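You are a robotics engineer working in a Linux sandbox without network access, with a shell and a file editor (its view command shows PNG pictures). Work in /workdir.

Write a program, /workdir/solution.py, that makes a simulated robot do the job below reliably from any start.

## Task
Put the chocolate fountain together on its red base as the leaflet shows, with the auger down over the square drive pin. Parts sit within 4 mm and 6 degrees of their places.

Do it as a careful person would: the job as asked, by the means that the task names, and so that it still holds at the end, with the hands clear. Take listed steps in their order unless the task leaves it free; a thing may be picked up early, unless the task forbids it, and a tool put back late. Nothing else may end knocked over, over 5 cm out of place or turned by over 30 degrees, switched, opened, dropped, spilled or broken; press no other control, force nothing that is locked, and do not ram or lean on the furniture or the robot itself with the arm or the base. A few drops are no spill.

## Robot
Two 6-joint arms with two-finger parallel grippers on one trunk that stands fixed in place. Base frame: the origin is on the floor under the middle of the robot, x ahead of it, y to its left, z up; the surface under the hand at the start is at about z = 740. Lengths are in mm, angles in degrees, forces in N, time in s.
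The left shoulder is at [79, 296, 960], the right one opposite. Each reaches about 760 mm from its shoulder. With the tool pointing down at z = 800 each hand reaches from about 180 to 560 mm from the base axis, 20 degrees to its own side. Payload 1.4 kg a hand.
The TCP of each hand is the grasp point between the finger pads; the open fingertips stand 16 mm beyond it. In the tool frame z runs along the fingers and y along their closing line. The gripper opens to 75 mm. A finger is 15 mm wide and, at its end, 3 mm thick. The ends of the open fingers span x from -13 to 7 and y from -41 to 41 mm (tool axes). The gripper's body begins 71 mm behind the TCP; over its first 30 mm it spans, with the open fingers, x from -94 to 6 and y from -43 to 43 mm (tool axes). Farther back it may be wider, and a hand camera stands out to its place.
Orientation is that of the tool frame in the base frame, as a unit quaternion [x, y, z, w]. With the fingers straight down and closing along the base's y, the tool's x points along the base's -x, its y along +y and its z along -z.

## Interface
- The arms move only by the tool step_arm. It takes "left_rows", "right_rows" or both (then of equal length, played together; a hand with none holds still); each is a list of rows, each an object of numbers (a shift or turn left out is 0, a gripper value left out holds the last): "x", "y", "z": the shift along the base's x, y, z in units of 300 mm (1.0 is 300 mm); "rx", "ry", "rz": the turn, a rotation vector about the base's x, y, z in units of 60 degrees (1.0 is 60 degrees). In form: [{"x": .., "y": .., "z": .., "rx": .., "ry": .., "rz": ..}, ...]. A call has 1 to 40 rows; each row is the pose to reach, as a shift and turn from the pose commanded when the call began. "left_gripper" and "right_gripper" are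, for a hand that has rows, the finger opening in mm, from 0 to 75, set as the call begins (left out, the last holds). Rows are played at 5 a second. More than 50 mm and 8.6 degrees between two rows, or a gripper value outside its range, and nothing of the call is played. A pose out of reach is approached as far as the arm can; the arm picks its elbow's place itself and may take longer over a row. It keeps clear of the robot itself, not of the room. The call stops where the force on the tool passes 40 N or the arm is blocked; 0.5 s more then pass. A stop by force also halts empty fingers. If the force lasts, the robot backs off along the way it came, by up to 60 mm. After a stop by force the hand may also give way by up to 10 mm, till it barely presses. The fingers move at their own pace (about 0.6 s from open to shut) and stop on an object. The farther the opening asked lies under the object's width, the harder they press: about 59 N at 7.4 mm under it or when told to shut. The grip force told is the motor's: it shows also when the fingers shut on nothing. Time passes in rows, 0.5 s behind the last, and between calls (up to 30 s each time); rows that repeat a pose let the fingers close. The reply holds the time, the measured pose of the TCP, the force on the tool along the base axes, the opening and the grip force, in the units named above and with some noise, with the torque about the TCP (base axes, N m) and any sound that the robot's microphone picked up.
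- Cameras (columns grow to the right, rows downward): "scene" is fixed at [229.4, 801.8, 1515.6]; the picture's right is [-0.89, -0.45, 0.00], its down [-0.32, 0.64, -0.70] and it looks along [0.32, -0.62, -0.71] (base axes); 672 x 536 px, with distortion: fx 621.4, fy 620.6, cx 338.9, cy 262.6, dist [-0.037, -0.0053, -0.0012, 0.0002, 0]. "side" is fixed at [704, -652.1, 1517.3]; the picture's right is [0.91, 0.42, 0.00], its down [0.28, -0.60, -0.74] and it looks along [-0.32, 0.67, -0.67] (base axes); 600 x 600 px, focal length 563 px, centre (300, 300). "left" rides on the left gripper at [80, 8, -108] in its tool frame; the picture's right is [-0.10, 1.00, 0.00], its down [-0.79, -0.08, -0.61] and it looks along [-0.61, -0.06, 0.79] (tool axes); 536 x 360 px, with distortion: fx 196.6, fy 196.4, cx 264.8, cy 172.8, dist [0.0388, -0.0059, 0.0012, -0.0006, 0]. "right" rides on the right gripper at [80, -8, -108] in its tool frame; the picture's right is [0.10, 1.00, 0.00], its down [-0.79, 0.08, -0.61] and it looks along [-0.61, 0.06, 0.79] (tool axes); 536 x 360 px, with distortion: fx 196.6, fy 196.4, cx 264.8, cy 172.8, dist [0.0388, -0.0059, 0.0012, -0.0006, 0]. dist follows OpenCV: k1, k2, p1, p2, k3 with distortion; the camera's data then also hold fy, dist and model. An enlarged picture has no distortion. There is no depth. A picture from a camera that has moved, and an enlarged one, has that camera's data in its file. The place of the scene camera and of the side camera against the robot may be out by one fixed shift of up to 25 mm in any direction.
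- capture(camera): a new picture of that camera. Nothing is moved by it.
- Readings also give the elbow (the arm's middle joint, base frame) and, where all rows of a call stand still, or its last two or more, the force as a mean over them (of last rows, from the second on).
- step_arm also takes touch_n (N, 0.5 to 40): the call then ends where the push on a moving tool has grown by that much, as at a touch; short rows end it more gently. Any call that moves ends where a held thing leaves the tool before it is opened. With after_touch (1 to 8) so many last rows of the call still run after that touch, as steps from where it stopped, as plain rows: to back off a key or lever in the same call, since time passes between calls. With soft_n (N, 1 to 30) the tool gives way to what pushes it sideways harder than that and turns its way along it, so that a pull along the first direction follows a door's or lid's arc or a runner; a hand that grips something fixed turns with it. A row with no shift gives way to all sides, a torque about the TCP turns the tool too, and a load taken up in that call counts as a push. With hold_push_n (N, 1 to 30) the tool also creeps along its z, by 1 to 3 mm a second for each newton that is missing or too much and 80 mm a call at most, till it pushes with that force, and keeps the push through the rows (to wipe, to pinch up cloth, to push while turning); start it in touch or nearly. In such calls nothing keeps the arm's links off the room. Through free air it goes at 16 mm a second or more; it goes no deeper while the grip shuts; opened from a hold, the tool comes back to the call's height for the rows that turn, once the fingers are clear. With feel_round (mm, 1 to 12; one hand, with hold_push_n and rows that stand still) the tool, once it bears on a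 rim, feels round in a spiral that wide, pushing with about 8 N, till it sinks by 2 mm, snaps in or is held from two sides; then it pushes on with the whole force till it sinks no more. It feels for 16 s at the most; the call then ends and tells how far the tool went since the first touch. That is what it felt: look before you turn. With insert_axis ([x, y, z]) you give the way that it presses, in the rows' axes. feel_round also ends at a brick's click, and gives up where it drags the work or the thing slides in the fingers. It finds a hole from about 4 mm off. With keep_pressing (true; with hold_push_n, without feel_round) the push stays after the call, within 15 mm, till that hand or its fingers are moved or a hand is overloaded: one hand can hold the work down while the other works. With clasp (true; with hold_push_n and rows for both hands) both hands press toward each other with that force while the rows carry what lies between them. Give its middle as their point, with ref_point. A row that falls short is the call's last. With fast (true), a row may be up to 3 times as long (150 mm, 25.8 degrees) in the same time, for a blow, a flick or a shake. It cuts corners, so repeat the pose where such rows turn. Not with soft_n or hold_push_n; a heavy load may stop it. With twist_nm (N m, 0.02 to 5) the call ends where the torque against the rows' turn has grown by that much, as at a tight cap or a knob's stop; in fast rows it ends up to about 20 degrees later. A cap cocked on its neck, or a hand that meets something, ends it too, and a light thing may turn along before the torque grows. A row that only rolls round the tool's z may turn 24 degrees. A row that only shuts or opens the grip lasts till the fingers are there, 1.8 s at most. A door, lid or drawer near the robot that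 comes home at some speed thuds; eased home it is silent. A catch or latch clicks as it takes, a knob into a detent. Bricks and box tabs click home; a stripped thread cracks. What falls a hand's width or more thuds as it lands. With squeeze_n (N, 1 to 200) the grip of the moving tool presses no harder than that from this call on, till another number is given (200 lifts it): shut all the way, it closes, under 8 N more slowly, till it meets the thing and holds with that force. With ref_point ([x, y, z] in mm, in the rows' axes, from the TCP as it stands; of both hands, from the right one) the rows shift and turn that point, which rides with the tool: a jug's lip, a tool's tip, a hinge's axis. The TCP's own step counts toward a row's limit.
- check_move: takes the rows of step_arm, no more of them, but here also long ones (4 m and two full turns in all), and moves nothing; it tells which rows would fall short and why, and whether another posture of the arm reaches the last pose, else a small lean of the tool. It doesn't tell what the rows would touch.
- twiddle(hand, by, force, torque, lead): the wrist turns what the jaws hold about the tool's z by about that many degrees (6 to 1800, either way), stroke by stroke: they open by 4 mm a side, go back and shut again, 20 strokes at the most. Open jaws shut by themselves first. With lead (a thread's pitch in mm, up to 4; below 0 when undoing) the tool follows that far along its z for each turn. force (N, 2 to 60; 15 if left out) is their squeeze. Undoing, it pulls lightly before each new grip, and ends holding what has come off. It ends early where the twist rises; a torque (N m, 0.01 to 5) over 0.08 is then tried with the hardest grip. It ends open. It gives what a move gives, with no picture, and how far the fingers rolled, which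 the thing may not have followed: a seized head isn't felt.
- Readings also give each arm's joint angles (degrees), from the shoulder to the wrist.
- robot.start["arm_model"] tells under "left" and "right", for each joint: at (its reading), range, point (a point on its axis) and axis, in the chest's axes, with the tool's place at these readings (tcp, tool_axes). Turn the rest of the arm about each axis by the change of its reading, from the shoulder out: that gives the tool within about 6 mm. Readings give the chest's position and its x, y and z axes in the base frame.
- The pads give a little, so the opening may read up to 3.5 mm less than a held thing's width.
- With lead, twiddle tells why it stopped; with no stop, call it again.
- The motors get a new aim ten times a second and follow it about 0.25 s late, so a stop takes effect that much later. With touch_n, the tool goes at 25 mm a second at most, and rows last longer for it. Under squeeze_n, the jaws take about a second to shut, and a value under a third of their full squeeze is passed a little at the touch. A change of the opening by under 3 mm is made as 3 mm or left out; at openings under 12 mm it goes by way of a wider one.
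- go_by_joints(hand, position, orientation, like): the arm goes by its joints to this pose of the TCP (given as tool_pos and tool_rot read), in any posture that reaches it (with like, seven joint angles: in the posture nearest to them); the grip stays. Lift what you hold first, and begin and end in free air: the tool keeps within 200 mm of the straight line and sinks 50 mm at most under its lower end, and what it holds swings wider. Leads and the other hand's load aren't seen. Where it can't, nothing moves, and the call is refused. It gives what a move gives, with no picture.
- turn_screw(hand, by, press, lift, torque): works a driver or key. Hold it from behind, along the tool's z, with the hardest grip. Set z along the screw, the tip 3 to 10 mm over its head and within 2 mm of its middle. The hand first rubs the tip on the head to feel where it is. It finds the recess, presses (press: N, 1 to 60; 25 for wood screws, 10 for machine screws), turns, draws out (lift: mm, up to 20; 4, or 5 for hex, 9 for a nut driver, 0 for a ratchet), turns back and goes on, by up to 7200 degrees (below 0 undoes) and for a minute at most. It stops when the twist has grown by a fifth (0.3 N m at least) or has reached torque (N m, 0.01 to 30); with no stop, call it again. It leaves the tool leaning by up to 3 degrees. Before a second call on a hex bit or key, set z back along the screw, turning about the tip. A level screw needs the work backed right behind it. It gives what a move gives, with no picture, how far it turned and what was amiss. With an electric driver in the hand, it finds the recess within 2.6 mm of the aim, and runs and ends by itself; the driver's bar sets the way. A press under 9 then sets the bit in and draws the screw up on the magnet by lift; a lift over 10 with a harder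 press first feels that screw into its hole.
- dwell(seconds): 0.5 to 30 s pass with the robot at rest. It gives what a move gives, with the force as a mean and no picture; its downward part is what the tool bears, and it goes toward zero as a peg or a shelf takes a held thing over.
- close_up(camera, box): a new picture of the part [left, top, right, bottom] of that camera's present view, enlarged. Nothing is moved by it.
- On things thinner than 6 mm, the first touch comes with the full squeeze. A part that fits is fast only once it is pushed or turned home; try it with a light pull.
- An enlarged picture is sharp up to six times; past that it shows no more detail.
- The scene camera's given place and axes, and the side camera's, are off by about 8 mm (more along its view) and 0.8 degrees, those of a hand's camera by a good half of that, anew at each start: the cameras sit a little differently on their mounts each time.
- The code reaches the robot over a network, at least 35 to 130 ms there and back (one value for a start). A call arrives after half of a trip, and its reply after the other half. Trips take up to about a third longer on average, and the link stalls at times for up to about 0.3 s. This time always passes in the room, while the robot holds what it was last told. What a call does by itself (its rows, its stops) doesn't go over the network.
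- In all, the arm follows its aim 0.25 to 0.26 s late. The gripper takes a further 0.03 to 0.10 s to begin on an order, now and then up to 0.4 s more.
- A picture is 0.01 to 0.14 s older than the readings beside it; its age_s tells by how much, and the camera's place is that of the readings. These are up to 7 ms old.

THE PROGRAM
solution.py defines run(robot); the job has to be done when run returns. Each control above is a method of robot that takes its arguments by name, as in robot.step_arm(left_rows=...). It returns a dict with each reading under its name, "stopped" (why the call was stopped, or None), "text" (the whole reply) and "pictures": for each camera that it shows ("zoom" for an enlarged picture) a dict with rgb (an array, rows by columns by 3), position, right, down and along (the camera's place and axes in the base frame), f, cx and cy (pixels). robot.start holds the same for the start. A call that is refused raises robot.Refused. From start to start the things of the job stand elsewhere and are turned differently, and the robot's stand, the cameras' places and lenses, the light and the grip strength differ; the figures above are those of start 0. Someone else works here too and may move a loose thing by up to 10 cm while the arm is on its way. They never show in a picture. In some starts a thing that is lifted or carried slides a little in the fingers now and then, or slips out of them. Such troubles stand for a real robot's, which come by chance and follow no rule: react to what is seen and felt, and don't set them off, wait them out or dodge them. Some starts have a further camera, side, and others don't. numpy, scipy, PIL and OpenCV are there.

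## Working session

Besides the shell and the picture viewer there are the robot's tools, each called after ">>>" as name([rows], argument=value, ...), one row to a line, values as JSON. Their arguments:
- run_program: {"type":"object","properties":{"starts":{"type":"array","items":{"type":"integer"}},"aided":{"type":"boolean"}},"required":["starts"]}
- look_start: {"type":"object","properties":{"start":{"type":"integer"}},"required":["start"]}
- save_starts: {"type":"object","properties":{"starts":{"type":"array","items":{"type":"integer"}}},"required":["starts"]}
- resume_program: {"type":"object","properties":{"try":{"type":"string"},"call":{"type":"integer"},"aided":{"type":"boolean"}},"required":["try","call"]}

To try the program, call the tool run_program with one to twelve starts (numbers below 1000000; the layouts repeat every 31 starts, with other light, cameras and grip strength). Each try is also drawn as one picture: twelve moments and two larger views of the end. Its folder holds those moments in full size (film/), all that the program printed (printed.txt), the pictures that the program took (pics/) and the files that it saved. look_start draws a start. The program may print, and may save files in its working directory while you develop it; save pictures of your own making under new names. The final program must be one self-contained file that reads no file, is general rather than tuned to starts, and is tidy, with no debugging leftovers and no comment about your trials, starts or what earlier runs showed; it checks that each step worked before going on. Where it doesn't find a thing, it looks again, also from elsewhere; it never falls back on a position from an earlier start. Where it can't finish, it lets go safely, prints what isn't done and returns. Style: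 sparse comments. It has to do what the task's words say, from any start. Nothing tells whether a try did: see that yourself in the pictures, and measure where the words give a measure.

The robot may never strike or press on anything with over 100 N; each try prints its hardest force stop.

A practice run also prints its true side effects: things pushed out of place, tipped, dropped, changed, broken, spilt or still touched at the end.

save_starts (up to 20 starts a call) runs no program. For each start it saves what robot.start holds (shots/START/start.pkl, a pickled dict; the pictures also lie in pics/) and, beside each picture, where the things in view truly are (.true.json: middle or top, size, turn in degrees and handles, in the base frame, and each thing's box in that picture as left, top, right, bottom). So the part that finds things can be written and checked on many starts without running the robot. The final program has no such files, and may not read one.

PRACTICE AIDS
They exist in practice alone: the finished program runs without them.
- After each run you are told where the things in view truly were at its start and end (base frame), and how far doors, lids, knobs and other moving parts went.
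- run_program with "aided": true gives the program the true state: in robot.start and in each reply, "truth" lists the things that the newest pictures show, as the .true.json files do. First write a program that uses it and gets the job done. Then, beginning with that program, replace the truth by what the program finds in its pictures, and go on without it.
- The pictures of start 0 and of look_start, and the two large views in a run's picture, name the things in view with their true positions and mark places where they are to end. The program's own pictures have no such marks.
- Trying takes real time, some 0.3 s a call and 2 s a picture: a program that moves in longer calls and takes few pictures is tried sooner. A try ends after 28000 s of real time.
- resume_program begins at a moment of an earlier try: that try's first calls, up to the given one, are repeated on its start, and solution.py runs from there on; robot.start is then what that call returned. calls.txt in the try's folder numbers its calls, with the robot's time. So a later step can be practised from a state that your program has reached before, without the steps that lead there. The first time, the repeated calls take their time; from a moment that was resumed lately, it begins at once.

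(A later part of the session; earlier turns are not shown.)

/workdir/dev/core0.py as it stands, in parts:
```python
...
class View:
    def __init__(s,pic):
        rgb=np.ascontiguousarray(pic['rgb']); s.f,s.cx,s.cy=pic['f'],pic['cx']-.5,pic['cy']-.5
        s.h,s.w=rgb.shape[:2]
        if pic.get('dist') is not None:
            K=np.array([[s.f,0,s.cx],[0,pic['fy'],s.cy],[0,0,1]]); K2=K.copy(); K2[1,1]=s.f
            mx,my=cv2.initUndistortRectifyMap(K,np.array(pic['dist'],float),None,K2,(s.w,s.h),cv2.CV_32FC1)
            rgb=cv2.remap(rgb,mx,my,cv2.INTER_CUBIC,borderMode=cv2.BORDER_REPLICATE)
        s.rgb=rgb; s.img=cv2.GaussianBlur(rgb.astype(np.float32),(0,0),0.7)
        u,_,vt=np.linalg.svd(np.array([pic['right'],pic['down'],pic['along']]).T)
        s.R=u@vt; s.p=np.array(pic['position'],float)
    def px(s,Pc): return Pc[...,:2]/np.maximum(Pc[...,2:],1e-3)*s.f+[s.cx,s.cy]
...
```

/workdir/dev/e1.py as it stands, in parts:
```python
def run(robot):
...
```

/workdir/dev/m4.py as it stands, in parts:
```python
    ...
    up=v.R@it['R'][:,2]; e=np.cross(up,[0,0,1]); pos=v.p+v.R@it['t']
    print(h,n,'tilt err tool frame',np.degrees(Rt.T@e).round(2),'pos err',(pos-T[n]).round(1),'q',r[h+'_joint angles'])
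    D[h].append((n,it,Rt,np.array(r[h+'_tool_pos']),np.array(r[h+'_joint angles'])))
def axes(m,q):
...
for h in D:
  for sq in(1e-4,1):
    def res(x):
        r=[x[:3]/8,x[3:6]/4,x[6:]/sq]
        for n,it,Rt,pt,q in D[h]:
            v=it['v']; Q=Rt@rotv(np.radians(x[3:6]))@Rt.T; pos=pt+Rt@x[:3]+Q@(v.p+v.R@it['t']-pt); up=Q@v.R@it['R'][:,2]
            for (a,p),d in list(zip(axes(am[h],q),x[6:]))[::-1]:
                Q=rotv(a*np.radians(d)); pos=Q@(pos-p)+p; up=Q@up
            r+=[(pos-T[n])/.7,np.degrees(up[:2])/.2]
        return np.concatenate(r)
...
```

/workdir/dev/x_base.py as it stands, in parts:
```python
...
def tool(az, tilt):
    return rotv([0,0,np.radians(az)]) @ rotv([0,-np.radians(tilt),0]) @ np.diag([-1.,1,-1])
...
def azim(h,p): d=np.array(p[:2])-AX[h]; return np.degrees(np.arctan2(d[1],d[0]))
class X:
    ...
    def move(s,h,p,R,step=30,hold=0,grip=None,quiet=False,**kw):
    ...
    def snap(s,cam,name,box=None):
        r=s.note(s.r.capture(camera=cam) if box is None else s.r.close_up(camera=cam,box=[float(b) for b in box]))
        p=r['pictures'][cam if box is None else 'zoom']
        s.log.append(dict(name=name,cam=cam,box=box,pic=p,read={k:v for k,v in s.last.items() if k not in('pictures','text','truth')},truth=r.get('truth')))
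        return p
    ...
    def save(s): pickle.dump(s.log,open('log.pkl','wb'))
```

View /workdir/v/a.png

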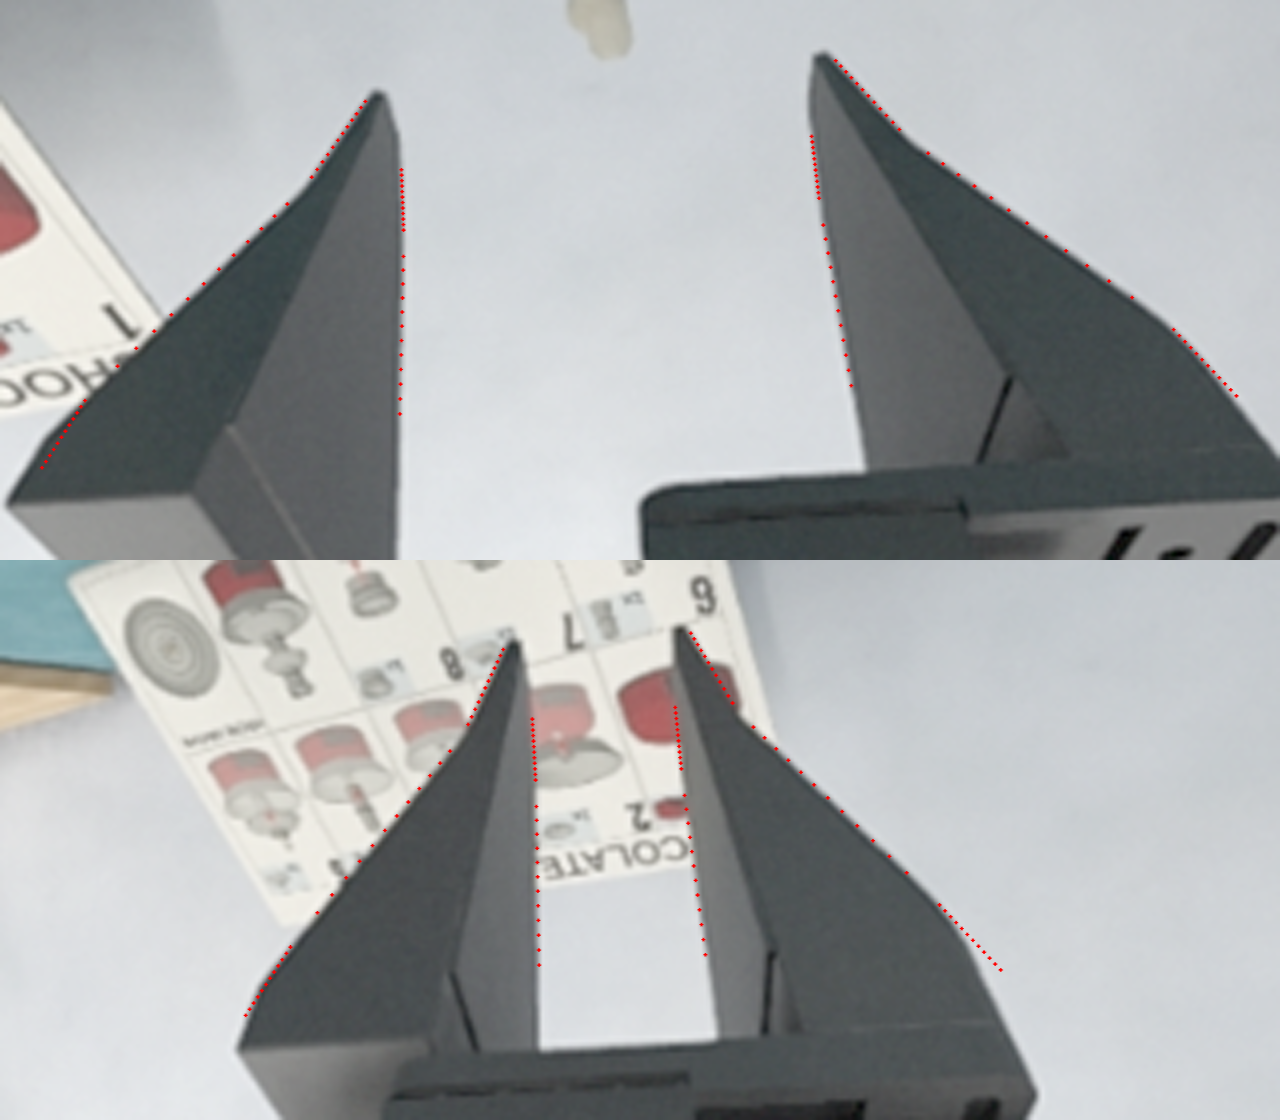

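```bash
cd /workdir/dev; cat > p1_shapes.py <<'E'
"""Builds the chocolate fountain in the leaflet's order.

Outlines of the known parts are fitted to the cameras' pictures. One Kalman filter joins the fits: it holds the
places of the parts and the errors of the arms and cameras. Lengths are in mm, angles in radians.
"""
import itertools

import cv2
import numpy as np
from scipy.spatial import ConvexHull, cKDTree
from scipy.spatial.transform import Rotation

DEG = np.pi / 180
UP = np.array([0.0, 0.0, 1.0])
TABLE_Z = 740.0


def turn(vector):
    return cv2.Rodrigues(np.asarray(vector, float))[0]


def turn_vector(R):
    return Rotation.from_matrix(R).as_rotvec()


def length(v):
    return np.linalg.norm(v, axis=-1)


def unit(v):
    return v / np.maximum(length(v), 1e-12)[..., None]


def skew(v):
    return np.array([[0, -v[2], v[1]], [v[2], 0, -v[0]], [-v[1], v[0], 0]])


def wrap(angle, period=2 * np.pi):
    return (angle + period / 2) % period - period / 2


def righting(axis, goal=UP):
    """The least turn that takes axis to goal, as a rotation vector."""
    normal = np.cross(axis, goal)
    return unit(normal) * np.arctan2(length(normal), axis @ goal)


# ---------------------------------------------------------------- shapes

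class Lathe:
    """A solid of revolution, from its section (radius, height, is a crease), counter-clockwise."""
    period = 0.0

    def __init__(self, *section):
        section = np.array(section, float)
        self.line, self.crease = section[:, :2], section[:, 2] > 0
        self.run = np.roll(self.line, -1, 0) - self.line
        self.normal = unit(self.run[:, ::-1] * [1, -1])
        self.radius, self.height = self.line.max(0)
        self.middle = UP * self.height / 2
        self.size = np.hypot(self.radius, self.height / 2)

    def candidates(self, eye, step):
        away, bearing = max(np.hypot(*eye[:2]), 1e-6), np.arctan2(eye[1], eye[0])
        found = []
        for i, (r, z) in enumerate(self.line):
            if r > 0:
                count = max(8, int(2 * np.pi * r / step))
                a = (np.arange(count) + 0.5) * 2 * np.pi / count
                pair = self.normal[[i, i - 1]]
                if not self.crease[i]:
                    facing = pair[:, :1] * (away * np.cos(a) - r) + pair[:, 1:] * (eye[2] - z)
                    a = a[facing[0] * facing[1] < 0]
                c, s, n = np.cos(a + bearing), np.sin(a + bearing), unit(pair.sum(0))
                found.append(np.array([r * c, r * s, z + 0 * c, -s, c, 0 * c, n[0] * c, n[0] * s, n[1] + 0 * c]).T)
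            nr, nz = self.normal[i]
            graze = (r - nz * (eye[2] - z) / nr) / away if nr > 0.05 else 1
            if abs(graze) < 1:
                count = max(1, int(length(self.run[i]) / step))
                rz = self.line[i] + (np.arange(count)[:, None] + 0.5) / count * self.run[i]
                for a in bearing + np.arccos(graze) * np.array([1, -1]):
                    spoke = np.array([[np.cos(a), np.sin(a), 0], UP])
                    rest = np.r_[unit(self.run[i]) @ spoke, self.normal[i] @ spoke]
                    found.append(np.hstack([rz @ spoke, np.tile(rest, (count, 1))]))
        return np.vstack(found)

    def edges(self, eye, step):
        """Points and tangents of the creases and outlines that are seen from eye."""
        found = self.candidates(eye, step)
        found = found[~self.hides(found[:, :3] + 0.25 * found[:, 6:], eye)]
        return found[:, :3], found[:, 3:6]

    def hides(self, points, eye):
        ray, far = unit(eye - points), length(eye - points)[:, None]
        rise = np.where(np.abs(self.run[:, 1]) < 0.01, 0.01, self.run[:, 1])
        slope = self.run[:, 0] / rise
        r0, r1 = self.line[:, 0] + slope * (points[:, 2:] - self.line[:, 1]), slope * ray[:, 2:]
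        a = (ray[:, :2] ** 2).sum(1, keepdims=True) - r1 ** 2
        b = (points[:, :2] * ray[:, :2]).sum(1, keepdims=True) - r0 * r1
        square = b * b - a * ((points[:, :2] ** 2).sum(1, keepdims=True) - r0 ** 2)
        root, a = np.sqrt(np.maximum(square, 0)), np.where(np.abs(a) < 1e-12, 1e-12, a)
        hit = np.zeros(len(points), bool)
        for t in ((-b - root) / a, (-b + root) / a):
            along = (points[:, 2:] + t * ray[:, 2:] - self.line[:, 1]) / rise
            hit |= ((square > 0) & (t > 0.05) & (t < far) & (along >= 0) & (along <= 1)).any(1)
        return hit


class Auger(Lathe):
    """A shaft with a right-handed flight that starts on the x axis, square to the socket."""
    period = 2 * np.pi
    PITCH, FIRST, LAST = 28.0, 26.0, 138.0

    def __init__(self):
        super().__init__((0, 0, 0), (8.5, 0, 1), (8.5, 21, 1), (5, 24, 0), (5, 142, 0), (3, 146, 1), (0, 146, 0))
        self.radius = 13.2

    def flight(self, z):
        return np.interp(z, [124, self.LAST], [self.radius, 6.5])

    def candidates(self, eye, step):
        z = np.arange(self.FIRST, self.LAST, step * self.PITCH / 88)
        a = 2 * np.pi * (z - self.FIRST) / self.PITCH
        spoke = np.c_[np.cos(a), np.sin(a), 0 * a]
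        rim = spoke * self.flight(z)[:, None] + z[:, None] * UP
        tangent = unit(np.gradient(rim, axis=0))
        flights = [np.hstack([rim + side * UP, tangent, spoke + side * UP]) for side in (1, -1)]
        return np.vstack([super().candidates(eye, step)] + flights)

    def hides(self, points, eye):
        ray = unit(eye - points)
        near = np.maximum(-(points[:, :2] * ray[:, :2]).sum(1) / np.maximum(1 - ray[:, 2] ** 2, 1e-3) - 22, 0)
        path = points[:, None] + ray[:, None] * (near[:, None] + np.arange(0.4, 44, 0.8))[..., None]
        x, y, z = np.moveaxis(path, -1, 0)
        over = wrap(z - self.FIRST - np.arctan2(y, x) * self.PITCH / (2 * np.pi), self.PITCH)
        inside = (np.abs(over) < 1) & (np.hypot(x, y) < self.flight(z - over)) & (z > self.FIRST) & (z < self.LAST)
        return super().hides(points, eye) | inside.any(1)


class Block:
    """A convex solid, from its corners."""

    def __init__(self, corners, period=2 * np.pi):
        self.corners, self.period = np.array(corners, float), period
        hull = ConvexHull(self.corners)
        self.planes = hull.equations
        self.middle = self.corners.mean(0)
        self.size = length(self.corners - self.middle).max()
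        self.creases = [(np.delete(face, k), [i, j]) for i, face in enumerate(hull.simplices)
                        for k, j in enumerate(hull.neighbors[i])
                        if i < j and self.planes[i, :3] @ self.planes[j, :3] < 0.99]

    def edges(self, eye, step):
        facing = self.planes @ np.r_[eye, 1] > 0
        return strokes([self.corners[ends] for ends, faces in self.creases if facing[faces].any()], step)

    def hides(self, points, eye):
        start, end = points @ self.planes[:, :3].T + self.planes[:, 3], self.planes @ np.r_[eye, 1]
        cross = start / np.where(np.abs(start - end) < 1e-9, 1e-9, start - end)
        enter, leave = np.where(start > end, cross, 0).max(1), np.where(start <= end, cross, 1).min(1)
        return np.maximum(enter, 0) < np.minimum(leave, 1)


class Wire:
    """Bare line segments."""
    period = 2 * np.pi

    def __init__(self, segments):
        self.segments = np.array(segments, float)
        self.middle = self.segments.mean((0, 1))
        self.size = length(self.segments - self.middle).max()

    def edges(self, eye, step):
        return strokes(self.segments, step)


def strokes(segments, step):
    points, tangents = [np.zeros((0, 3))], [np.zeros((0, 3))]
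    for a, b in segments:
        count = max(1, int(length(b - a) / step))
        points.append(a + (np.arange(count)[:, None] + 0.5) / count * (b - a))
        tangents.append(np.tile(unit(b - a), (count, 1)))
    return np.vstack(points), np.vstack(tangents)


def box(xs, ys, zs):
    return list(itertools.product(xs, ys, zs))


SHAPES = {
    'base': Lathe((0, 0, 0), (80, 0, 1), (80, 6, 1), (79, 6, 0), (79, 48, 0), (76.3, 57, 0), (73.6, 64.5, 0),
                  (71.8, 67.3, 0), (68, 70, 0), (8, 70, 1), (8, 91, 1), (7, 92, 1), (0, 92, 0)),
    'pin': Block(box((-4, 4), (-4, 4), (92, 106)) + box((-2, 2), (-2, 2), (110,)), np.pi / 2),
    'bowl': Lathe((8.4, 0, 1), (76, 0, 0), (79.2, 3, 0), (99, 40, 1), (92.55, 40, 1), (78, 7, 0), (74, 4, 0),
                  (14, 4, 1), (14, 13, 0), (11.7, 18.2, 1), (8.3, 18.2, 1)),
    'auger': Auger(),
    'long tube': Lathe((14.7, 0, 1), (18, 0, 1), (18, 56, 1), (22, 60, 1), (22, 62, 1), (18, 62, 1), (18, 103, 1),
                       (16.5, 105, 1), (14.7, 105, 1)),
    'large tier': Lathe((67, 0, 0), (70, 0, 1), (65.2, 7.1, 0), (57.6, 14.9, 0), (48.3, 20.4, 0), (36, 24.3, 0),
                        (22, 26, 1), (22, 40, 1), (18.5, 40, 1), (18.5, 23.6, 1), (47, 18, 0)),
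    'short tube': Lathe((18.5, 0, 1), (22, 0, 1), (22, 16, 1), (18, 18, 1), (18, 36, 1), (22, 40, 1), (22, 42, 1),
                        (18, 42, 1), (18, 74, 1), (16.5, 76, 1), (14.7, 76, 1), (14.7, 14, 1), (18.5, 14, 1)),
    'small tier': Lathe((47, 0, 0), (50, 0, 1), (47.1, 6.2, 0), (42.9, 11.9, 0), (37.9, 16.8, 0), (30, 20.5, 0),
                        (22, 22, 1), (22, 36, 1), (18.5, 36, 1), (18.5, 19.8, 1), (36, 15, 0)),
    'crown': Lathe((18.5, 0, 1), (22, 0, 1), (22, 14, 1), (28, 22, 1), (28, 31, 1), (24.9, 31, 1), (24.9, 24, 1),
                   (14.7, 16, 1), (14.7, 12, 1), (18.5, 12, 1)),
    'peg block': Block(box((-35, 35), (-35, 35), (0, 12)), np.pi / 2),
}
E
cat > p2_vision.py <<'E'


# ---------------------------------------------------------------- pictures

class View:
    """A picture without distortion. Poses here are in its camera's frame: x right, y down, z ahead."""

    def __init__(self, picture):
        rgb = np.ascontiguousarray(picture['rgb'])
        self.f, self.centre = picture['f'], np.array([picture['cx'], picture['cy']]) - 0.5
        self.size = np.array(rgb.shape[1::-1])
        if picture.get('dist') is not None:
            lens = np.array([[self.f, 0, self.centre[0]], [0, picture['fy'], self.centre[1]], [0, 0, 1]])
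            plain = np.array([[self.f, 0, self.centre[0]], [0, self.f, self.centre[1]], [0, 0, 1]])
            maps = cv2.initUndistortRectifyMap(lens, np.array(picture['dist'], float), None, plain,
                                               rgb.shape[1::-1], cv2.CV_32FC1)
            rgb = cv2.remap(rgb, *maps, cv2.INTER_CUBIC, borderMode=cv2.BORDER_REPLICATE)
        self.rgb = rgb
        self.image = cv2.GaussianBlur(rgb.astype(np.float32), (0, 0), 0.7)
        self.grain = 1.5 * np.median(length(self.image[::3, 2::3][:, :-1] - self.image[::3, :-2:3][:, :-1])) / 3.5
        u, _, vt = np.linalg.svd(np.array([picture['right'], picture['down'], picture['along']]).T)
        self.R, self.p = u @ vt, np.array(picture['position'], float)
        self.cache = {}

    def pixels(self, points):
        return points[..., :2] / np.maximum(points[..., 2:], 1.0) * self.f + self.centre

    def shows(self, points, border=3):
        uv = self.pixels(points)
        return (points[..., 2] > 15) & (uv > border).all(-1) & (uv < self.size - 1 - border).all(-1)

    def normals(self, points, tangents):
        return unit(self.pixels(points + 0.01 * tangents) - self.pixels(points))[..., ::-1] * [1, -1]

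    def responses(self, shrink):
        """For eight directions, how much each pixel stands out as an edge across that direction."""
        if shrink not in self.cache:
            image = cv2.resize(self.image, None, fx=1 / shrink, fy=1 / shrink, interpolation=cv2.INTER_AREA)
            gx, gy = cv2.Sobel(image, -1, 1, 0) / 8, cv2.Sobel(image, -1, 0, 1) / 8
            xx, xy, yy = (gx * gx).mean(2), (gx * gy).mean(2), (gy * gy).mean(2)
            maps = []
            for a in np.arange(8) * np.pi / 8:
                c, s = float(np.cos(a)), float(np.sin(a))
                across = np.maximum(xx * c * c + 2 * xy * c * s + yy * s * s, 0)
                edge = np.maximum(np.sqrt(across) - 1.3 * np.sqrt(np.maximum(xx + yy - across, 0)), 0)
                edge = edge / (edge + np.float32(2 + self.grain))
                maps.append(cv2.GaussianBlur(edge, (0, 0), 0.8) - cv2.GaussianBlur(edge, (0, 0), 6))
            self.cache[shrink] = np.array(maps)
        return self.cache[shrink]

    def crossings(self, uv, normals, reach):
        """Offsets and strengths of the edges met along each normal."""
        steps = np.arange(-reach - 1, reach + 1.01, 0.5)
        line = 0
        for side in (-1.5, 0, 1.5):
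            at = (uv + side * normals[:, ::-1] * [1, -1])[:, None] + steps[:, None] * normals[:, None]
            line = line + cv2.remap(self.image, at.astype(np.float32), None, cv2.INTER_LINEAR,
                                    borderMode=cv2.BORDER_REPLICATE)
        slope = length(line[:, 2:] - line[:, :-2]) / (3 * np.sqrt(3))
        a, b, c = slope[:, :-2], slope[:, 1:-1], slope[:, 2:]
        peak = (b > a) & (b >= c)
        return steps[2:-2] + 0.25 * (a - c) / np.where(peak, a - 2 * b + c, -1), np.where(peak, b, 0)


def direction_bins(normals):
    return np.round(np.arctan2(normals[..., 1], normals[..., 0]) * 8 / np.pi).astype(int) % 8


def hidden(points, screens):
    """Which points (camera frame) lie behind one of the screens: (shape, R, t) or an array of balls."""
    out, ray, far = np.zeros(len(points), bool), unit(points), length(points)
    for screen in screens:
        balls = screen if isinstance(screen, np.ndarray) else \
            np.r_[screen[1] @ screen[0].middle + screen[2], screen[0].size][None]
        along = np.clip(ray @ balls[:, :3].T, 0, far[:, None])
        near = (length(along[..., None] * ray[:, None] - balls[:, :3]) < balls[:, 3]).any(1) & ~out
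        if near.any() and not isinstance(screen, np.ndarray):
            shape, R, t = screen
            near[near] = shape.hides((points[near] - t) @ R, -t @ R)
        out |= near
    return out


def outline(view, shape, R, t, screens, spacing):
    """The shape's visible edge points and tangents, in its own frame, about spacing pixels apart."""
    distance = max(length(R @ shape.middle + t), 60)
    points, tangents = shape.edges(-t @ R, spacing * distance / view.f)
    keep = view.shows(points @ R.T + t)
    keep[keep] = ~hidden(points[keep] @ R.T + t, screens)
    return points[keep], tangents[keep]


def shifted(shape, R, t, step):
    """The pose after a shift of the shape's middle and a turn about it."""
    turned = turn(step[3:]) @ R
    return turned, t + step[:3] + (R - turned) @ shape.middle


def difference(shape, R, t, R0, t0):
    return np.r_[t - t0 + (R - R0) @ shape.middle, turn_vector(R @ R0.T)]


def edge_rates(view, points, normals, middle):
    """Pixels that each edge point moves along its normal, per shift and turn about the middle."""
    pull = np.c_[normals, -(normals * points[:, :2]).sum(1) / points[:, 2]] * view.f / points[:, 2:]
    return np.c_[pull, np.cross(points - middle, pull)]


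def guesses(view, shape, R, t, spread, screens, count):
    """Searches the poses within the covariance spread. Gives the best few as (score, R, t)."""
    points, tangents = outline(view, shape, R, t, screens, 4)
    if len(points) < 12:
        return []
    middle, seen = R @ shape.middle + t, points @ R.T + t
    shrink = int(np.clip(np.ptp(view.pixels(seen), axis=0).max() / 130 + 0.5, 1, 3))
    pick = np.unique(np.linspace(0, len(points) - 1, 150).astype(int))
    points, tangents, seen = points[pick], tangents[pick], seen[pick]
    normals = view.normals(seen, tangents @ R.T)
    slide = np.array([edge_rates(view, seen, 0 * normals + axis, middle).mean(0) for axis in np.eye(2)]) / shrink
    warp = edge_rates(view, seen, normals, middle) / shrink - normals @ slide
    values, vectors = np.linalg.eigh(spread)
    root = vectors * np.sqrt(np.maximum(values, 0))
    values, axes = np.linalg.eigh(root.T @ warp.T @ warp @ root / len(warp))
    sigmas, axes = np.sqrt(np.maximum(values, 1e-9)), root @ axes
    pitch = 1.0
    while np.prod(2 * (2.6 * sigmas / pitch).astype(int) + 1.0) > 500:
        pitch *= 1.15
    reach = (2.6 * sigmas / pitch).astype(int)
    grid = np.array(list(itertools.product(*[np.arange(-n, n + 1) * pitch / s for n, s in zip(reach, sigmas)])))
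    rest = slide @ (axes * np.where(reach > 0, pitch / sigmas / 2, 1))
    play = rest @ rest.T + 2 * np.eye(2)
    wx, wy = np.minimum(3.2 * np.sqrt(np.diag(play)), 70).astype(int)
    offsets = np.stack(np.meshgrid(np.arange(-wx, wx + 1), np.arange(-wy, wy + 1)), -1)
    penalty = 0.004 * ((offsets @ np.linalg.inv(play)) * offsets).sum(-1)
    maps = np.pad(view.responses(shrink), ((0, 0), (2 * wy + 1,) * 2, (2 * wx + 1,) * 2))
    windows = np.lib.stride_tricks.sliding_window_view(maps, penalty.shape, (1, 2))
    found = []
    for u in grid[length(grid) < 3.2]:
        R1, t1 = shifted(shape, R, t, axes @ u)
        seen = points @ R1.T + t1
        x, y = np.round((view.pixels(seen) + 0.5) / shrink - 0.5).astype(int).T + [[wx + 1], [wy + 1]]
        score = windows[direction_bins(view.normals(seen, tangents @ R1.T)), np.clip(y, 0, windows.shape[1] - 1),
                        np.clip(x, 0, windows.shape[2] - 1)].mean(0) - penalty
        best = np.unravel_index(score.argmax(), score.shape)
        t1 = t1 + np.r_[offsets[best] * shrink * seen[:, 2].mean() / view.f, 0]
        found.append((score[best] - 0.004 * u @ u, R1, t1, view.pixels(points @ R1.T + t1)))
    chosen = []
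    for guess in sorted(found, key=lambda g: -g[0]):
        if all(length(guess[3] - other[3]).mean() > 2 * shrink for other in chosen):
            chosen.append(guess)
        if len(chosen) == count:
            break
    return [guess[:3] for guess in chosen]


class Fit:
    """A pose drawn onto the picture's edges, with its information and how much of the outline supports it."""

    def __init__(self, view, shape, R, t, prior, screens, widths=(3, 2.2, 1.6, 1.2, 1, 0.8, 0.8, 0.8)):
        self.R, self.t, self.support, self.count, self.merit, self.strain = R, t, 0.0, 0, -np.inf, 0.0
        R0, t0, spread = prior
        firmness = np.linalg.inv(spread + np.diag([0.3 ** 2] * 3 + [(0.15 * DEG) ** 2] * 3))
        faint = 1.2 + 1.5 * view.grain
        for k, width in enumerate(widths):
            if k % 3 == 0:
                points, tangents = outline(view, shape, self.R, self.t, screens, 3.5)
                if len(points) < 12:
                    return
            seen = points @ self.R.T + self.t
            uv, normals = view.pixels(seen), view.normals(seen, tangents @ self.R.T)
            if k % 3 == 0:
                alone = self.apart(uv, normals)
            offsets, strengths = view.crossings(uv, normals, int(3 * width + 3))
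            clear = strengths ** 2 / (strengths ** 2 + faint ** 2)
            best = np.arange(len(uv)), (clear * strengths ** 0.5 * np.exp(-0.5 * (offsets / width) ** 2)).argmax(1)
            miss = offsets[best]
            weight = 2 * alone * clear[best] / (1 + (miss / (0.8 * width)) ** 2) ** 2
            rates = edge_rates(view, seen, normals, self.R @ shape.middle + self.t)
            self.information, pull = rates.T @ (rates * weight[:, None]), rates.T @ (weight * miss)
            away = difference(shape, self.R, self.t, R0, t0)
            step = np.linalg.solve(self.information + firmness, pull - firmness @ away)
            self.R, self.t = shifted(shape, self.R, self.t, step)
            self.pull = pull - self.information @ step
        near = [(clear * np.exp(-0.5 * ((offsets - d) / 0.7) ** 2)).max(1) for d in (0, -3.5, 3.5)]
        self.count = len(uv)
        self.support = np.average(near[0] - 0.5 * np.minimum(near[1], near[2]), weights=alone)
        self.strain = np.sqrt(away @ firmness @ away)
        self.merit = self.support * self.count / (self.count + 25) - 0.004 * self.strain ** 2

    @staticmethod
    def apart(uv, normals):
        """Low weights for edges so close together that the picture merges them."""
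        pairs = cKDTree(uv).query_pairs(3.2, output_type='ndarray')
        i, j = pairs.T
        gap = np.abs(((uv[i] - uv[j]) * unit(normals[i] + normals[j] * np.sign(
            (normals[i] * normals[j]).sum(1, keepdims=True)))).sum(1))
        weight = np.ones(len(uv))
        weight[pairs[(gap > 0.5) & (gap < 2.6)].ravel()] = 0.25
        return weight


def locate(view, shape, R, t, spread, screens, any_spin=False):
    """The best fit of the shape around the expected pose, or None."""
    priors = [(R, t, spread)]
    if any_spin and shape.period:
        count = max(6, int(shape.period / (30 * DEG)))
        spin = np.r_[0, 0, 0, R[:, 2]] * shape.period / count / 2
        priors = [(R @ turn(UP * shape.period * k / count), t, spread + np.outer(spin, spin)) for k in range(count)]
    starts = [(guess, prior) for prior in priors for guess in guesses(view, shape, *prior, screens, 4)]
    starts = sorted(starts, key=lambda s: -s[0][0])[:4 if len(priors) == 1 else 6]
    fits = [Fit(view, shape, *guess[1:], prior, screens) for guess, prior in starts
            if guess[0] > 0.6 * starts[0][0][0]]
    return max(fits, key=lambda fit: fit.merit, default=None)


def scan(view, camera, shape, xs, ys, z, screens, turns=(np.eye(3),)):
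    """Edge scores of the shape standing at each (x, y): the best over the turns, which turn, and the share seen."""
    Rc, pc = camera
    score = np.zeros((len(xs), len(ys)), np.float32)
    which, share = np.zeros(score.shape, int), score.copy()
    feet = (np.stack(np.broadcast_arrays(xs[:, None], ys, z), -1) - pc) @ Rc
    middles = feet + (turns[0] @ shape.middle) @ Rc
    visible = view.shows(middles, 0)
    visible[visible] = ~hidden(middles[visible], screens)
    cell = max(8, int(0.13 * np.median(length(feet)) / (xs[1] - xs[0])))
    for i, j in itertools.product(range(0, len(xs), cell), range(0, len(ys), cell)):
        part = np.s_[i:i + cell, j:j + cell]
        if not visible[part].any():
            continue
        foot = feet[part][visible[part]]
        t = foot.mean(0)
        scale = view.f / length(t)
        shrink = int(np.clip(scale * (xs[1] - xs[0]) / 2 + 0.5, 1, 4))
        maps, scores, shares = view.responses(shrink), [], []
        for R in turns:
            R = Rc.T @ R
            points, tangents = shape.edges(-t @ R, 2.5 * shrink / scale)
            pick = np.unique(np.linspace(0, len(points) - 1, 110).astype(int))
            points, tangents = points[pick] @ R.T, tangents[pick] @ R.T
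            seen = (foot[:, None] + points).astype(np.float32)
            x, y = (((seen[..., k] / np.maximum(seen[..., 2], 1) * view.f + float(view.centre[k]) + 0.5)
                     / shrink).astype(int) for k in range(2))
            inside = (x >= 1) & (x < maps.shape[2] - 1) & (y >= 1) & (y < maps.shape[1] - 1)
            at = (direction_bins(view.normals(points + t, tangents)) * maps.shape[1] + y) * maps.shape[2] + x
            scores.append((maps.ravel()[at * inside] * inside).sum(1) / (len(points) + 10))
            shares.append(inside.mean(1))
        score[part][visible[part]], which[part][visible[part]] = np.max(scores, 0), np.argmax(scores, 0)
        share[part][visible[part]] = shares[0]
    return score, which, share
E
cat > t_scan.py <<'E'
exec(open('p1_shapes.py').read()); exec(open('p2_vision.py').read())
import pickle,json,glob,time,sys
NAMES={'fountain base':'base','fountain bowl':'bowl','long tower tube':'long tube','short tower tube':'short tube','large fountain tier':'large tier','small fountain tier':'small tier','fountain crown':'crown','fountain auger':'auger','peg block':'peg block'}
xs,ys=np.arange(180,880,3.),np.arange(-420,740,3.)
for s in range(int(sys.argv[1]),int(sys.argv[2])):
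    st=pickle.load(open(f'../shots/{s}/start.pkl','rb')); T={}
    for f in glob.glob(f'../shots/{s}/pics/*.true.json'):
        for t in json.load(open(f))['things']:
            if t['name'] in NAMES: T[NAMES[t['name']]]=np.array(t['centre'][:2])
    T['peg block']=T['auger']
    for cam in('scene','side'):
        v=View(st['pictures'][cam]); t0=time.time(); o=[]
        for n in ['base','bowl','auger','peg block','long tube','large tier','short tube','small tier','crown']:
            sh=SHAPES[n]; turns=[turn(UP*k*sh.period/6) for k in range(6)] if sh.period else [np.eye(3)]
            sc,_,_=scan(v,(v.R,v.p),sh,xs,ys,752 if n=='auger' else 740,[],turns)
            pk=(sc==cv2.dilate(sc,np.ones((9,9))))&(sc>0.02); i,j=np.nonzero(pk); k=np.argsort(-sc[i,j]); i,j=i[k],j[k]
            d=length(np.c_[xs[i],ys[j]]-T[n]); r=np.nonzero(d<40)[0]
            o.append(f"{n[:2]} {r[0]}:{sc[i[r[0]],j[r[0]]]*100:.0f}/{sc[i[d>=40][0],j[d>=40][0]]*100:.0f}" if len(r) else n[:2]+' -')
        print(s,cam[:2],f'{time.time()-t0:.0f}s g{v.grain:.1f}',' | '.join(o))
E
python3 t_scan.py 0 12
```

```text
0 sc 5s g1.0 ba 0:30/18 | bo 0:18/9 | au 0:32/12 | pe 0:30/21 | lo 0:35/20 | la 0:13/12 | sh 0:32/23 | sm 17:8/13 | cr 0:12/12
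0 si 5s g1.0 ba 0:30/22 | bo 0:27/12 | au 0:30/16 | pe 0:30/19 | lo 0:23/21 | la 0:27/15 | sh 0:35/15 | sm 0:25/15 | cr 0:34/19
1 sc 5s g1.2 ba 0:29/14 | bo 0:24/8 | au 0:33/16 | pe 0:28/22 | lo 0:30/16 | la 0:27/14 | sh 0:25/15 | sm 0:21/16 | cr 0:27/18
1 si 5s g1.1 ba 0:27/21 | bo 0:18/10 | au 0:26/11 | pe 0:23/20 | lo 0:35/26 | la 0:26/16 | sh 0:33/22 | sm 0:30/27 | cr 0:30/20
2 sc 5s g0.9 ba 0:28/20 | bo 73:4/18 | au 0:30/19 | pe 0:26/18 | lo 0:37/25 | la 0:29/15 | sh 0:31/25 | sm 0:25/21 | cr 0:34/24
2 si 5s g1.2 ba 0:21/12 | bo 0:15/10 | au 1:16/23 | pe 0:23/20 | lo 108:6/15 | la 0:20/12 | sh 0:24/15 | sm - | cr 75:6/18
3 sc 6s g1.2 ba 0:28/17 | bo 0:20/8 | au 0:28/17 | pe 37:15/22 | lo 0:28/22 | la 0:22/14 | sh 0:29/17 | sm 1:12/13 | cr 0:24/19
3 si 5s g1.2 ba 0:28/20 | bo 0:14/9 | au 0:27/12 | pe 0:19/19 | lo 0:32/20 | la 0:28/14 | sh 0:30/22 | sm 0:30/22 | cr 0:30/18
4 sc 5s g1.5 ba 0:30/20 | bo 0:23/11 | au 0:23/18 | pe 0:23/20 | lo 0:27/25 | la 0:25/14 | sh 0:27/25 | sm 0:28/22 | cr 0:40/20
4 si 5s g0.7 ba 0:20/13 | bo 0:14/11 | au 0:32/23 | pe 0:24/20 | lo 0:25/19 | la 0:27/15 | sh 0:29/17 | sm 0:33/18 | cr 0:26/16
5 sc 5s g1.1 ba 0:32/20 | bo 0:25/9 | au 0:26/13 | pe 0:24/20 | lo 0:30/21 | la 0:25/15 | sh 0:30/20 | sm 0:28/25 | cr 0:30/20
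5 si 5s g1.4 ba 1:14/16 | bo 0:18/11 | au 0:25/15 | pe 1:27/27 | lo 4:18/19 | la 0:19/13 | sh 264:5/19 | sm 0:27/16 | cr 2:16/16
6 sc 4s g1.2 ba 195:4/21 | bo 9:8/9 | au 113:6/24 | pe 168:9/23 | lo 0:32/23 | la 66:6/25 | sh 7:15/31 | sm 120:6/28 | cr 251:4/28
6 si 4s g0.6 ba 0:29/19 | bo 0:16/11 | au 0:31/14 | pe 0:25/23 | lo 0:29/27 | la 0:22/11 | sh 0:31/18 | sm 0:17/15 | cr 0:34/16
7 sc 5s g1.0 ba 0:25/18 | bo 0:20/7 | au 0:30/11 | pe 1:22/22 | lo 0:33/17 | la 0:25/13 | sh 0:24/24 | sm 0:29/26 | cr 0:27/21
7 si 5s g1.4 ba 0:26/11 | bo 1:9/9 | au 0:31/22 | pe 0:28/19 | lo 0:33/28 | la 0:28/12 | sh 246:5/27 | sm 2:15/27 | cr 59:8/15
8 sc 5s g1.7 ba 0:27/21 | bo 0:22/8 | au 0:23/14 | pe 0:28/16 | lo 0:28/27 | la 0:30/16 | sh 0:33/23 | sm 9:11/31 | cr 0:33/20
8 si 5s g0.9 ba 0:28/18 | bo 0:20/10 | au 0:33/27 | pe 0:22/21 | lo 0:27/20 | la 0:26/15 | sh 0:26/16 | sm 0:32/19 | cr 0:20/17
9 sc 4s g0.9 ba 0:33/16 | bo 0:20/11 | au 0:18/17 | pe 11:23/28 | lo 137:8/21 | la 0:16/14 | sh 0:29/19 | sm 0:30/17 | cr 1:21/25
9 si 4s g1.1 ba 0:26/15 | bo 0:14/8 | au 0:30/17 | pe 0:22/20 | lo 0:22/17 | la 0:23/11 | sh 0:26/14 | sm 0:17/14 | cr 0:22/21
10 sc 4s g0.9 ba 0:27/17 | bo 0:19/11 | au 0:29/15 | pe 2:20/23 | lo 0:30/21 | la 0:22/15 | sh 0:24/22 | sm 0:25/16 | cr 0:31/19
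10 si 4s g0.8 ba 0:21/13 | bo 0:13/9 | au 0:23/18 | pe 3:20/21 | lo 0:29/25 | la 0:22/12 | sh 0:30/26 | sm 27:9/17 | cr 0:19/18
11 sc 4s g0.8 ba 0:29/19 | bo 0:21/9 | au 0:31/12 | pe 21:14/19 | lo 0:32/23 | la 0:25/14 | sh 0:32/24 | sm 0:25/16 | cr 0:31/19
11 si 4s g0.6 ba 0:25/11 | bo 1:8/9 | au 0:27/15 | pe 0:26/25 | lo 0:21/20 | la 0:16/12 | sh 1:19/19 | sm 1:15/18 | cr 1:17/18
```

```bash
cd /workdir/dev; python3 - <<'E'
s=open('m4.py').read()
s=s.replace("for sq in(1e-4,1):","for sq in(5,):").replace("r=[x[:3]/8,x[3:6]/4,x[6:]/sq]","r=[x[:3]/4,x[3:6]/.45,x[6:]/sq]").replace("    D[h].append","    if n!='long': D[h].append").replace("    print(h,n,'tilt","    0 and print(h,n,'tilt")
open('m4b.py','w').write(s)
E
python3 m4b.py
```

```text
left [ 2.29 11.09 -3.56  0.39 -0.12 -0.06  3.87  3.93 -4.06  3.09  2.96 -6.52]
[[-2.01 -3.57 -0.65  0.04  0.18]
 [-1.3  -2.52  1.09 -0.14 -0.21]
 [-0.91  2.96  0.12  0.09 -0.18]
 [-0.25  3.47 -0.57  0.08 -0.49]]
right [ 6.26 -6.88 -9.7  -0.22 -0.45  0.04  0.78 -1.42  2.21 -4.33  0.15  1.46]
[[ 0.42  0.1  -0.95  0.48  0.29]
 [-1.45  0.6  -3.24  0.03  0.13]
 [ 2.01  3.    1.93 -0.1   0.05]
 [-0.46  1.85 -1.52 -0.21 -0.01]
 [ 2.58 -0.89  2.53  0.3  -0.08]
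 [ 0.7  -2.95 -0.47 -0.04 -0.29]]
```

```bash
cd /workdir/dev; cat > e2.py <<'E'
def run(robot):
    x=X(robot); T=dict(x.truth); rng=np.random.default_rng(1)
    try:
        b=np.array(T['fountain base']['centre']); w=np.array(T['fountain bowl']['centre']); l=np.array(T['large fountain tier']['centre'])
        x.move('right',[250,-420,980],tool(-30,20),quiet=True)
        def at(h,c,z,tilt,daz=0,back=0):
            R=tool(azim(h,c)+daz,tilt); p=np.array([c[0],c[1],z])-back*tool(azim(h,c),90)[:,2]
            x.move(h,p,R,hold=2,quiet=True); x.snap(h,f'{z}_{tilt}_{daz}_{back}')
        for z in(1060,1020,980,940,900,880,900,940,980): at('left',b,z,45,0,30)
        for t in(15,25,35,45,55,65,55,35): at('left',b,920,t,0,30)
        for d in(-40,-20,0,20,40,20,0,-20): at('left',b,920,40,d,30)
        for k in(120,80,40,0,40,80): at('left',b,920,35,0,k)
        for a in(.25,.5,.75,1,.5): at('left',b+a*(w-b),920,30,0,50)
        for z,t in((880,30),(840,30),(820,30),(820,15),(820,40),(920,30)): at('left',w,z,t,0,20)
        at('left',b,940,30,0,50)
        for z,t in((940,30),(860,30),(820,30),(820,45),(940,45)): at('left',l,z,t,0,30)
    finally: x.save()
E
cat x_base.py e2.py > ../solution.py
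```

```text
(no output)
```

>>> run_program(starts=[0,12], aided=true)

```text
start 0: the program ran to its end; ended at 85 s after 97 calls; force stops 0; side effects: none; picture: runs/005_start0/film.png
truly, at the start (base frame, mm): fountain base middle [478.0, 195.0, 795.0], turned -37.0 degrees; fountain bowl middle [479.0, 472.0, 760.0], turned -85.0 degrees; fountain auger middle [699.0, 378.0, 825.0], turned -59.0 degrees; long tower tube middle [715.0, 494.0, 792.0], turned 14.0 degrees; large fountain tier middle [493.0, -29.0, 760.0], turned -96.0 degrees; short tower tube middle [658.0, 180.0, 778.0], turned 20.0 degrees; small fountain tier middle [441.0, -266.0, 758.0], turned 158.0 degrees; fountain crown middle [556.0, -201.0, 755.0], turned 166.0 degrees
truly, at the end (base frame, mm): fountain base middle [478.0, 195.0, 795.0], turned -37.0 degrees; fountain bowl middle [479.0, 472.0, 760.0], turned -85.0 degrees; fountain auger middle [699.0, 378.0, 825.0], turned -59.0 degrees; long tower tube middle [715.0, 494.0, 792.0], turned 14.0 degrees; large fountain tier middle [493.0, -29.0, 760.0], turned -96.0 degrees; short tower tube middle [658.0, 180.0, 778.0], turned 20.0 degrees; small fountain tier middle [441.0, -266.0, 758.0], turned 158.0 degrees; fountain crown middle [556.0, -201.0, 755.0], turned 166.0 degrees; fountain leaflet middle [820.0, -24.0, 873.0], turned -89.0 degrees

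start 12: the program ran to its end; ended at 87 s after 97 calls; force stops 0; side effects: none; picture: runs/005_start12/film.png
truly, at the start (base frame, mm): fountain base middle [448.0, 197.0, 795.0], turned 100.0 degrees; fountain bowl middle [450.0, 416.0, 760.0], turned 86.0 degrees; fountain auger middle [728.0, 241.0, 825.0], turned -103.0 degrees; long tower tube middle [656.0, 479.0, 792.0], turned 101.0 degrees; large fountain tier middle [466.0, 2.0, 760.0], turned -168.0 degrees; short tower tube middle [608.0, 162.0, 778.0], turned 147.0 degrees; small fountain tier middle [416.0, -262.0, 758.0], turned 122.0 degrees; fountain crown middle [609.0, -25.0, 755.0], turned -123.0 degrees
truly, at the end (base frame, mm): fountain base middle [448.0, 197.0, 795.0], turned 100.0 degrees; fountain bowl middle [450.0, 416.0, 760.0], turned 86.0 degrees; fountain auger middle [728.0, 241.0, 825.0], turned -103.0 degrees; long tower tube middle [656.0, 479.0, 792.0], turned 101.0 degrees; large fountain tier middle [466.0, 2.0, 760.0], turned -168.0 degrees; short tower tube middle [608.0, 162.0, 778.0], turned 147.0 degrees; small fountain tier middle [416.0, -262.0, 758.0], turned 122.0 degrees; fountain crown middle [609.0, -25.0, 755.0], turned -123.0 degrees; fountain leaflet middle [786.0, -41.0, 873.0], turned -89.0 degrees; peg block middle [728.0, 241.0, 755.0], turned -103.0 degrees
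```

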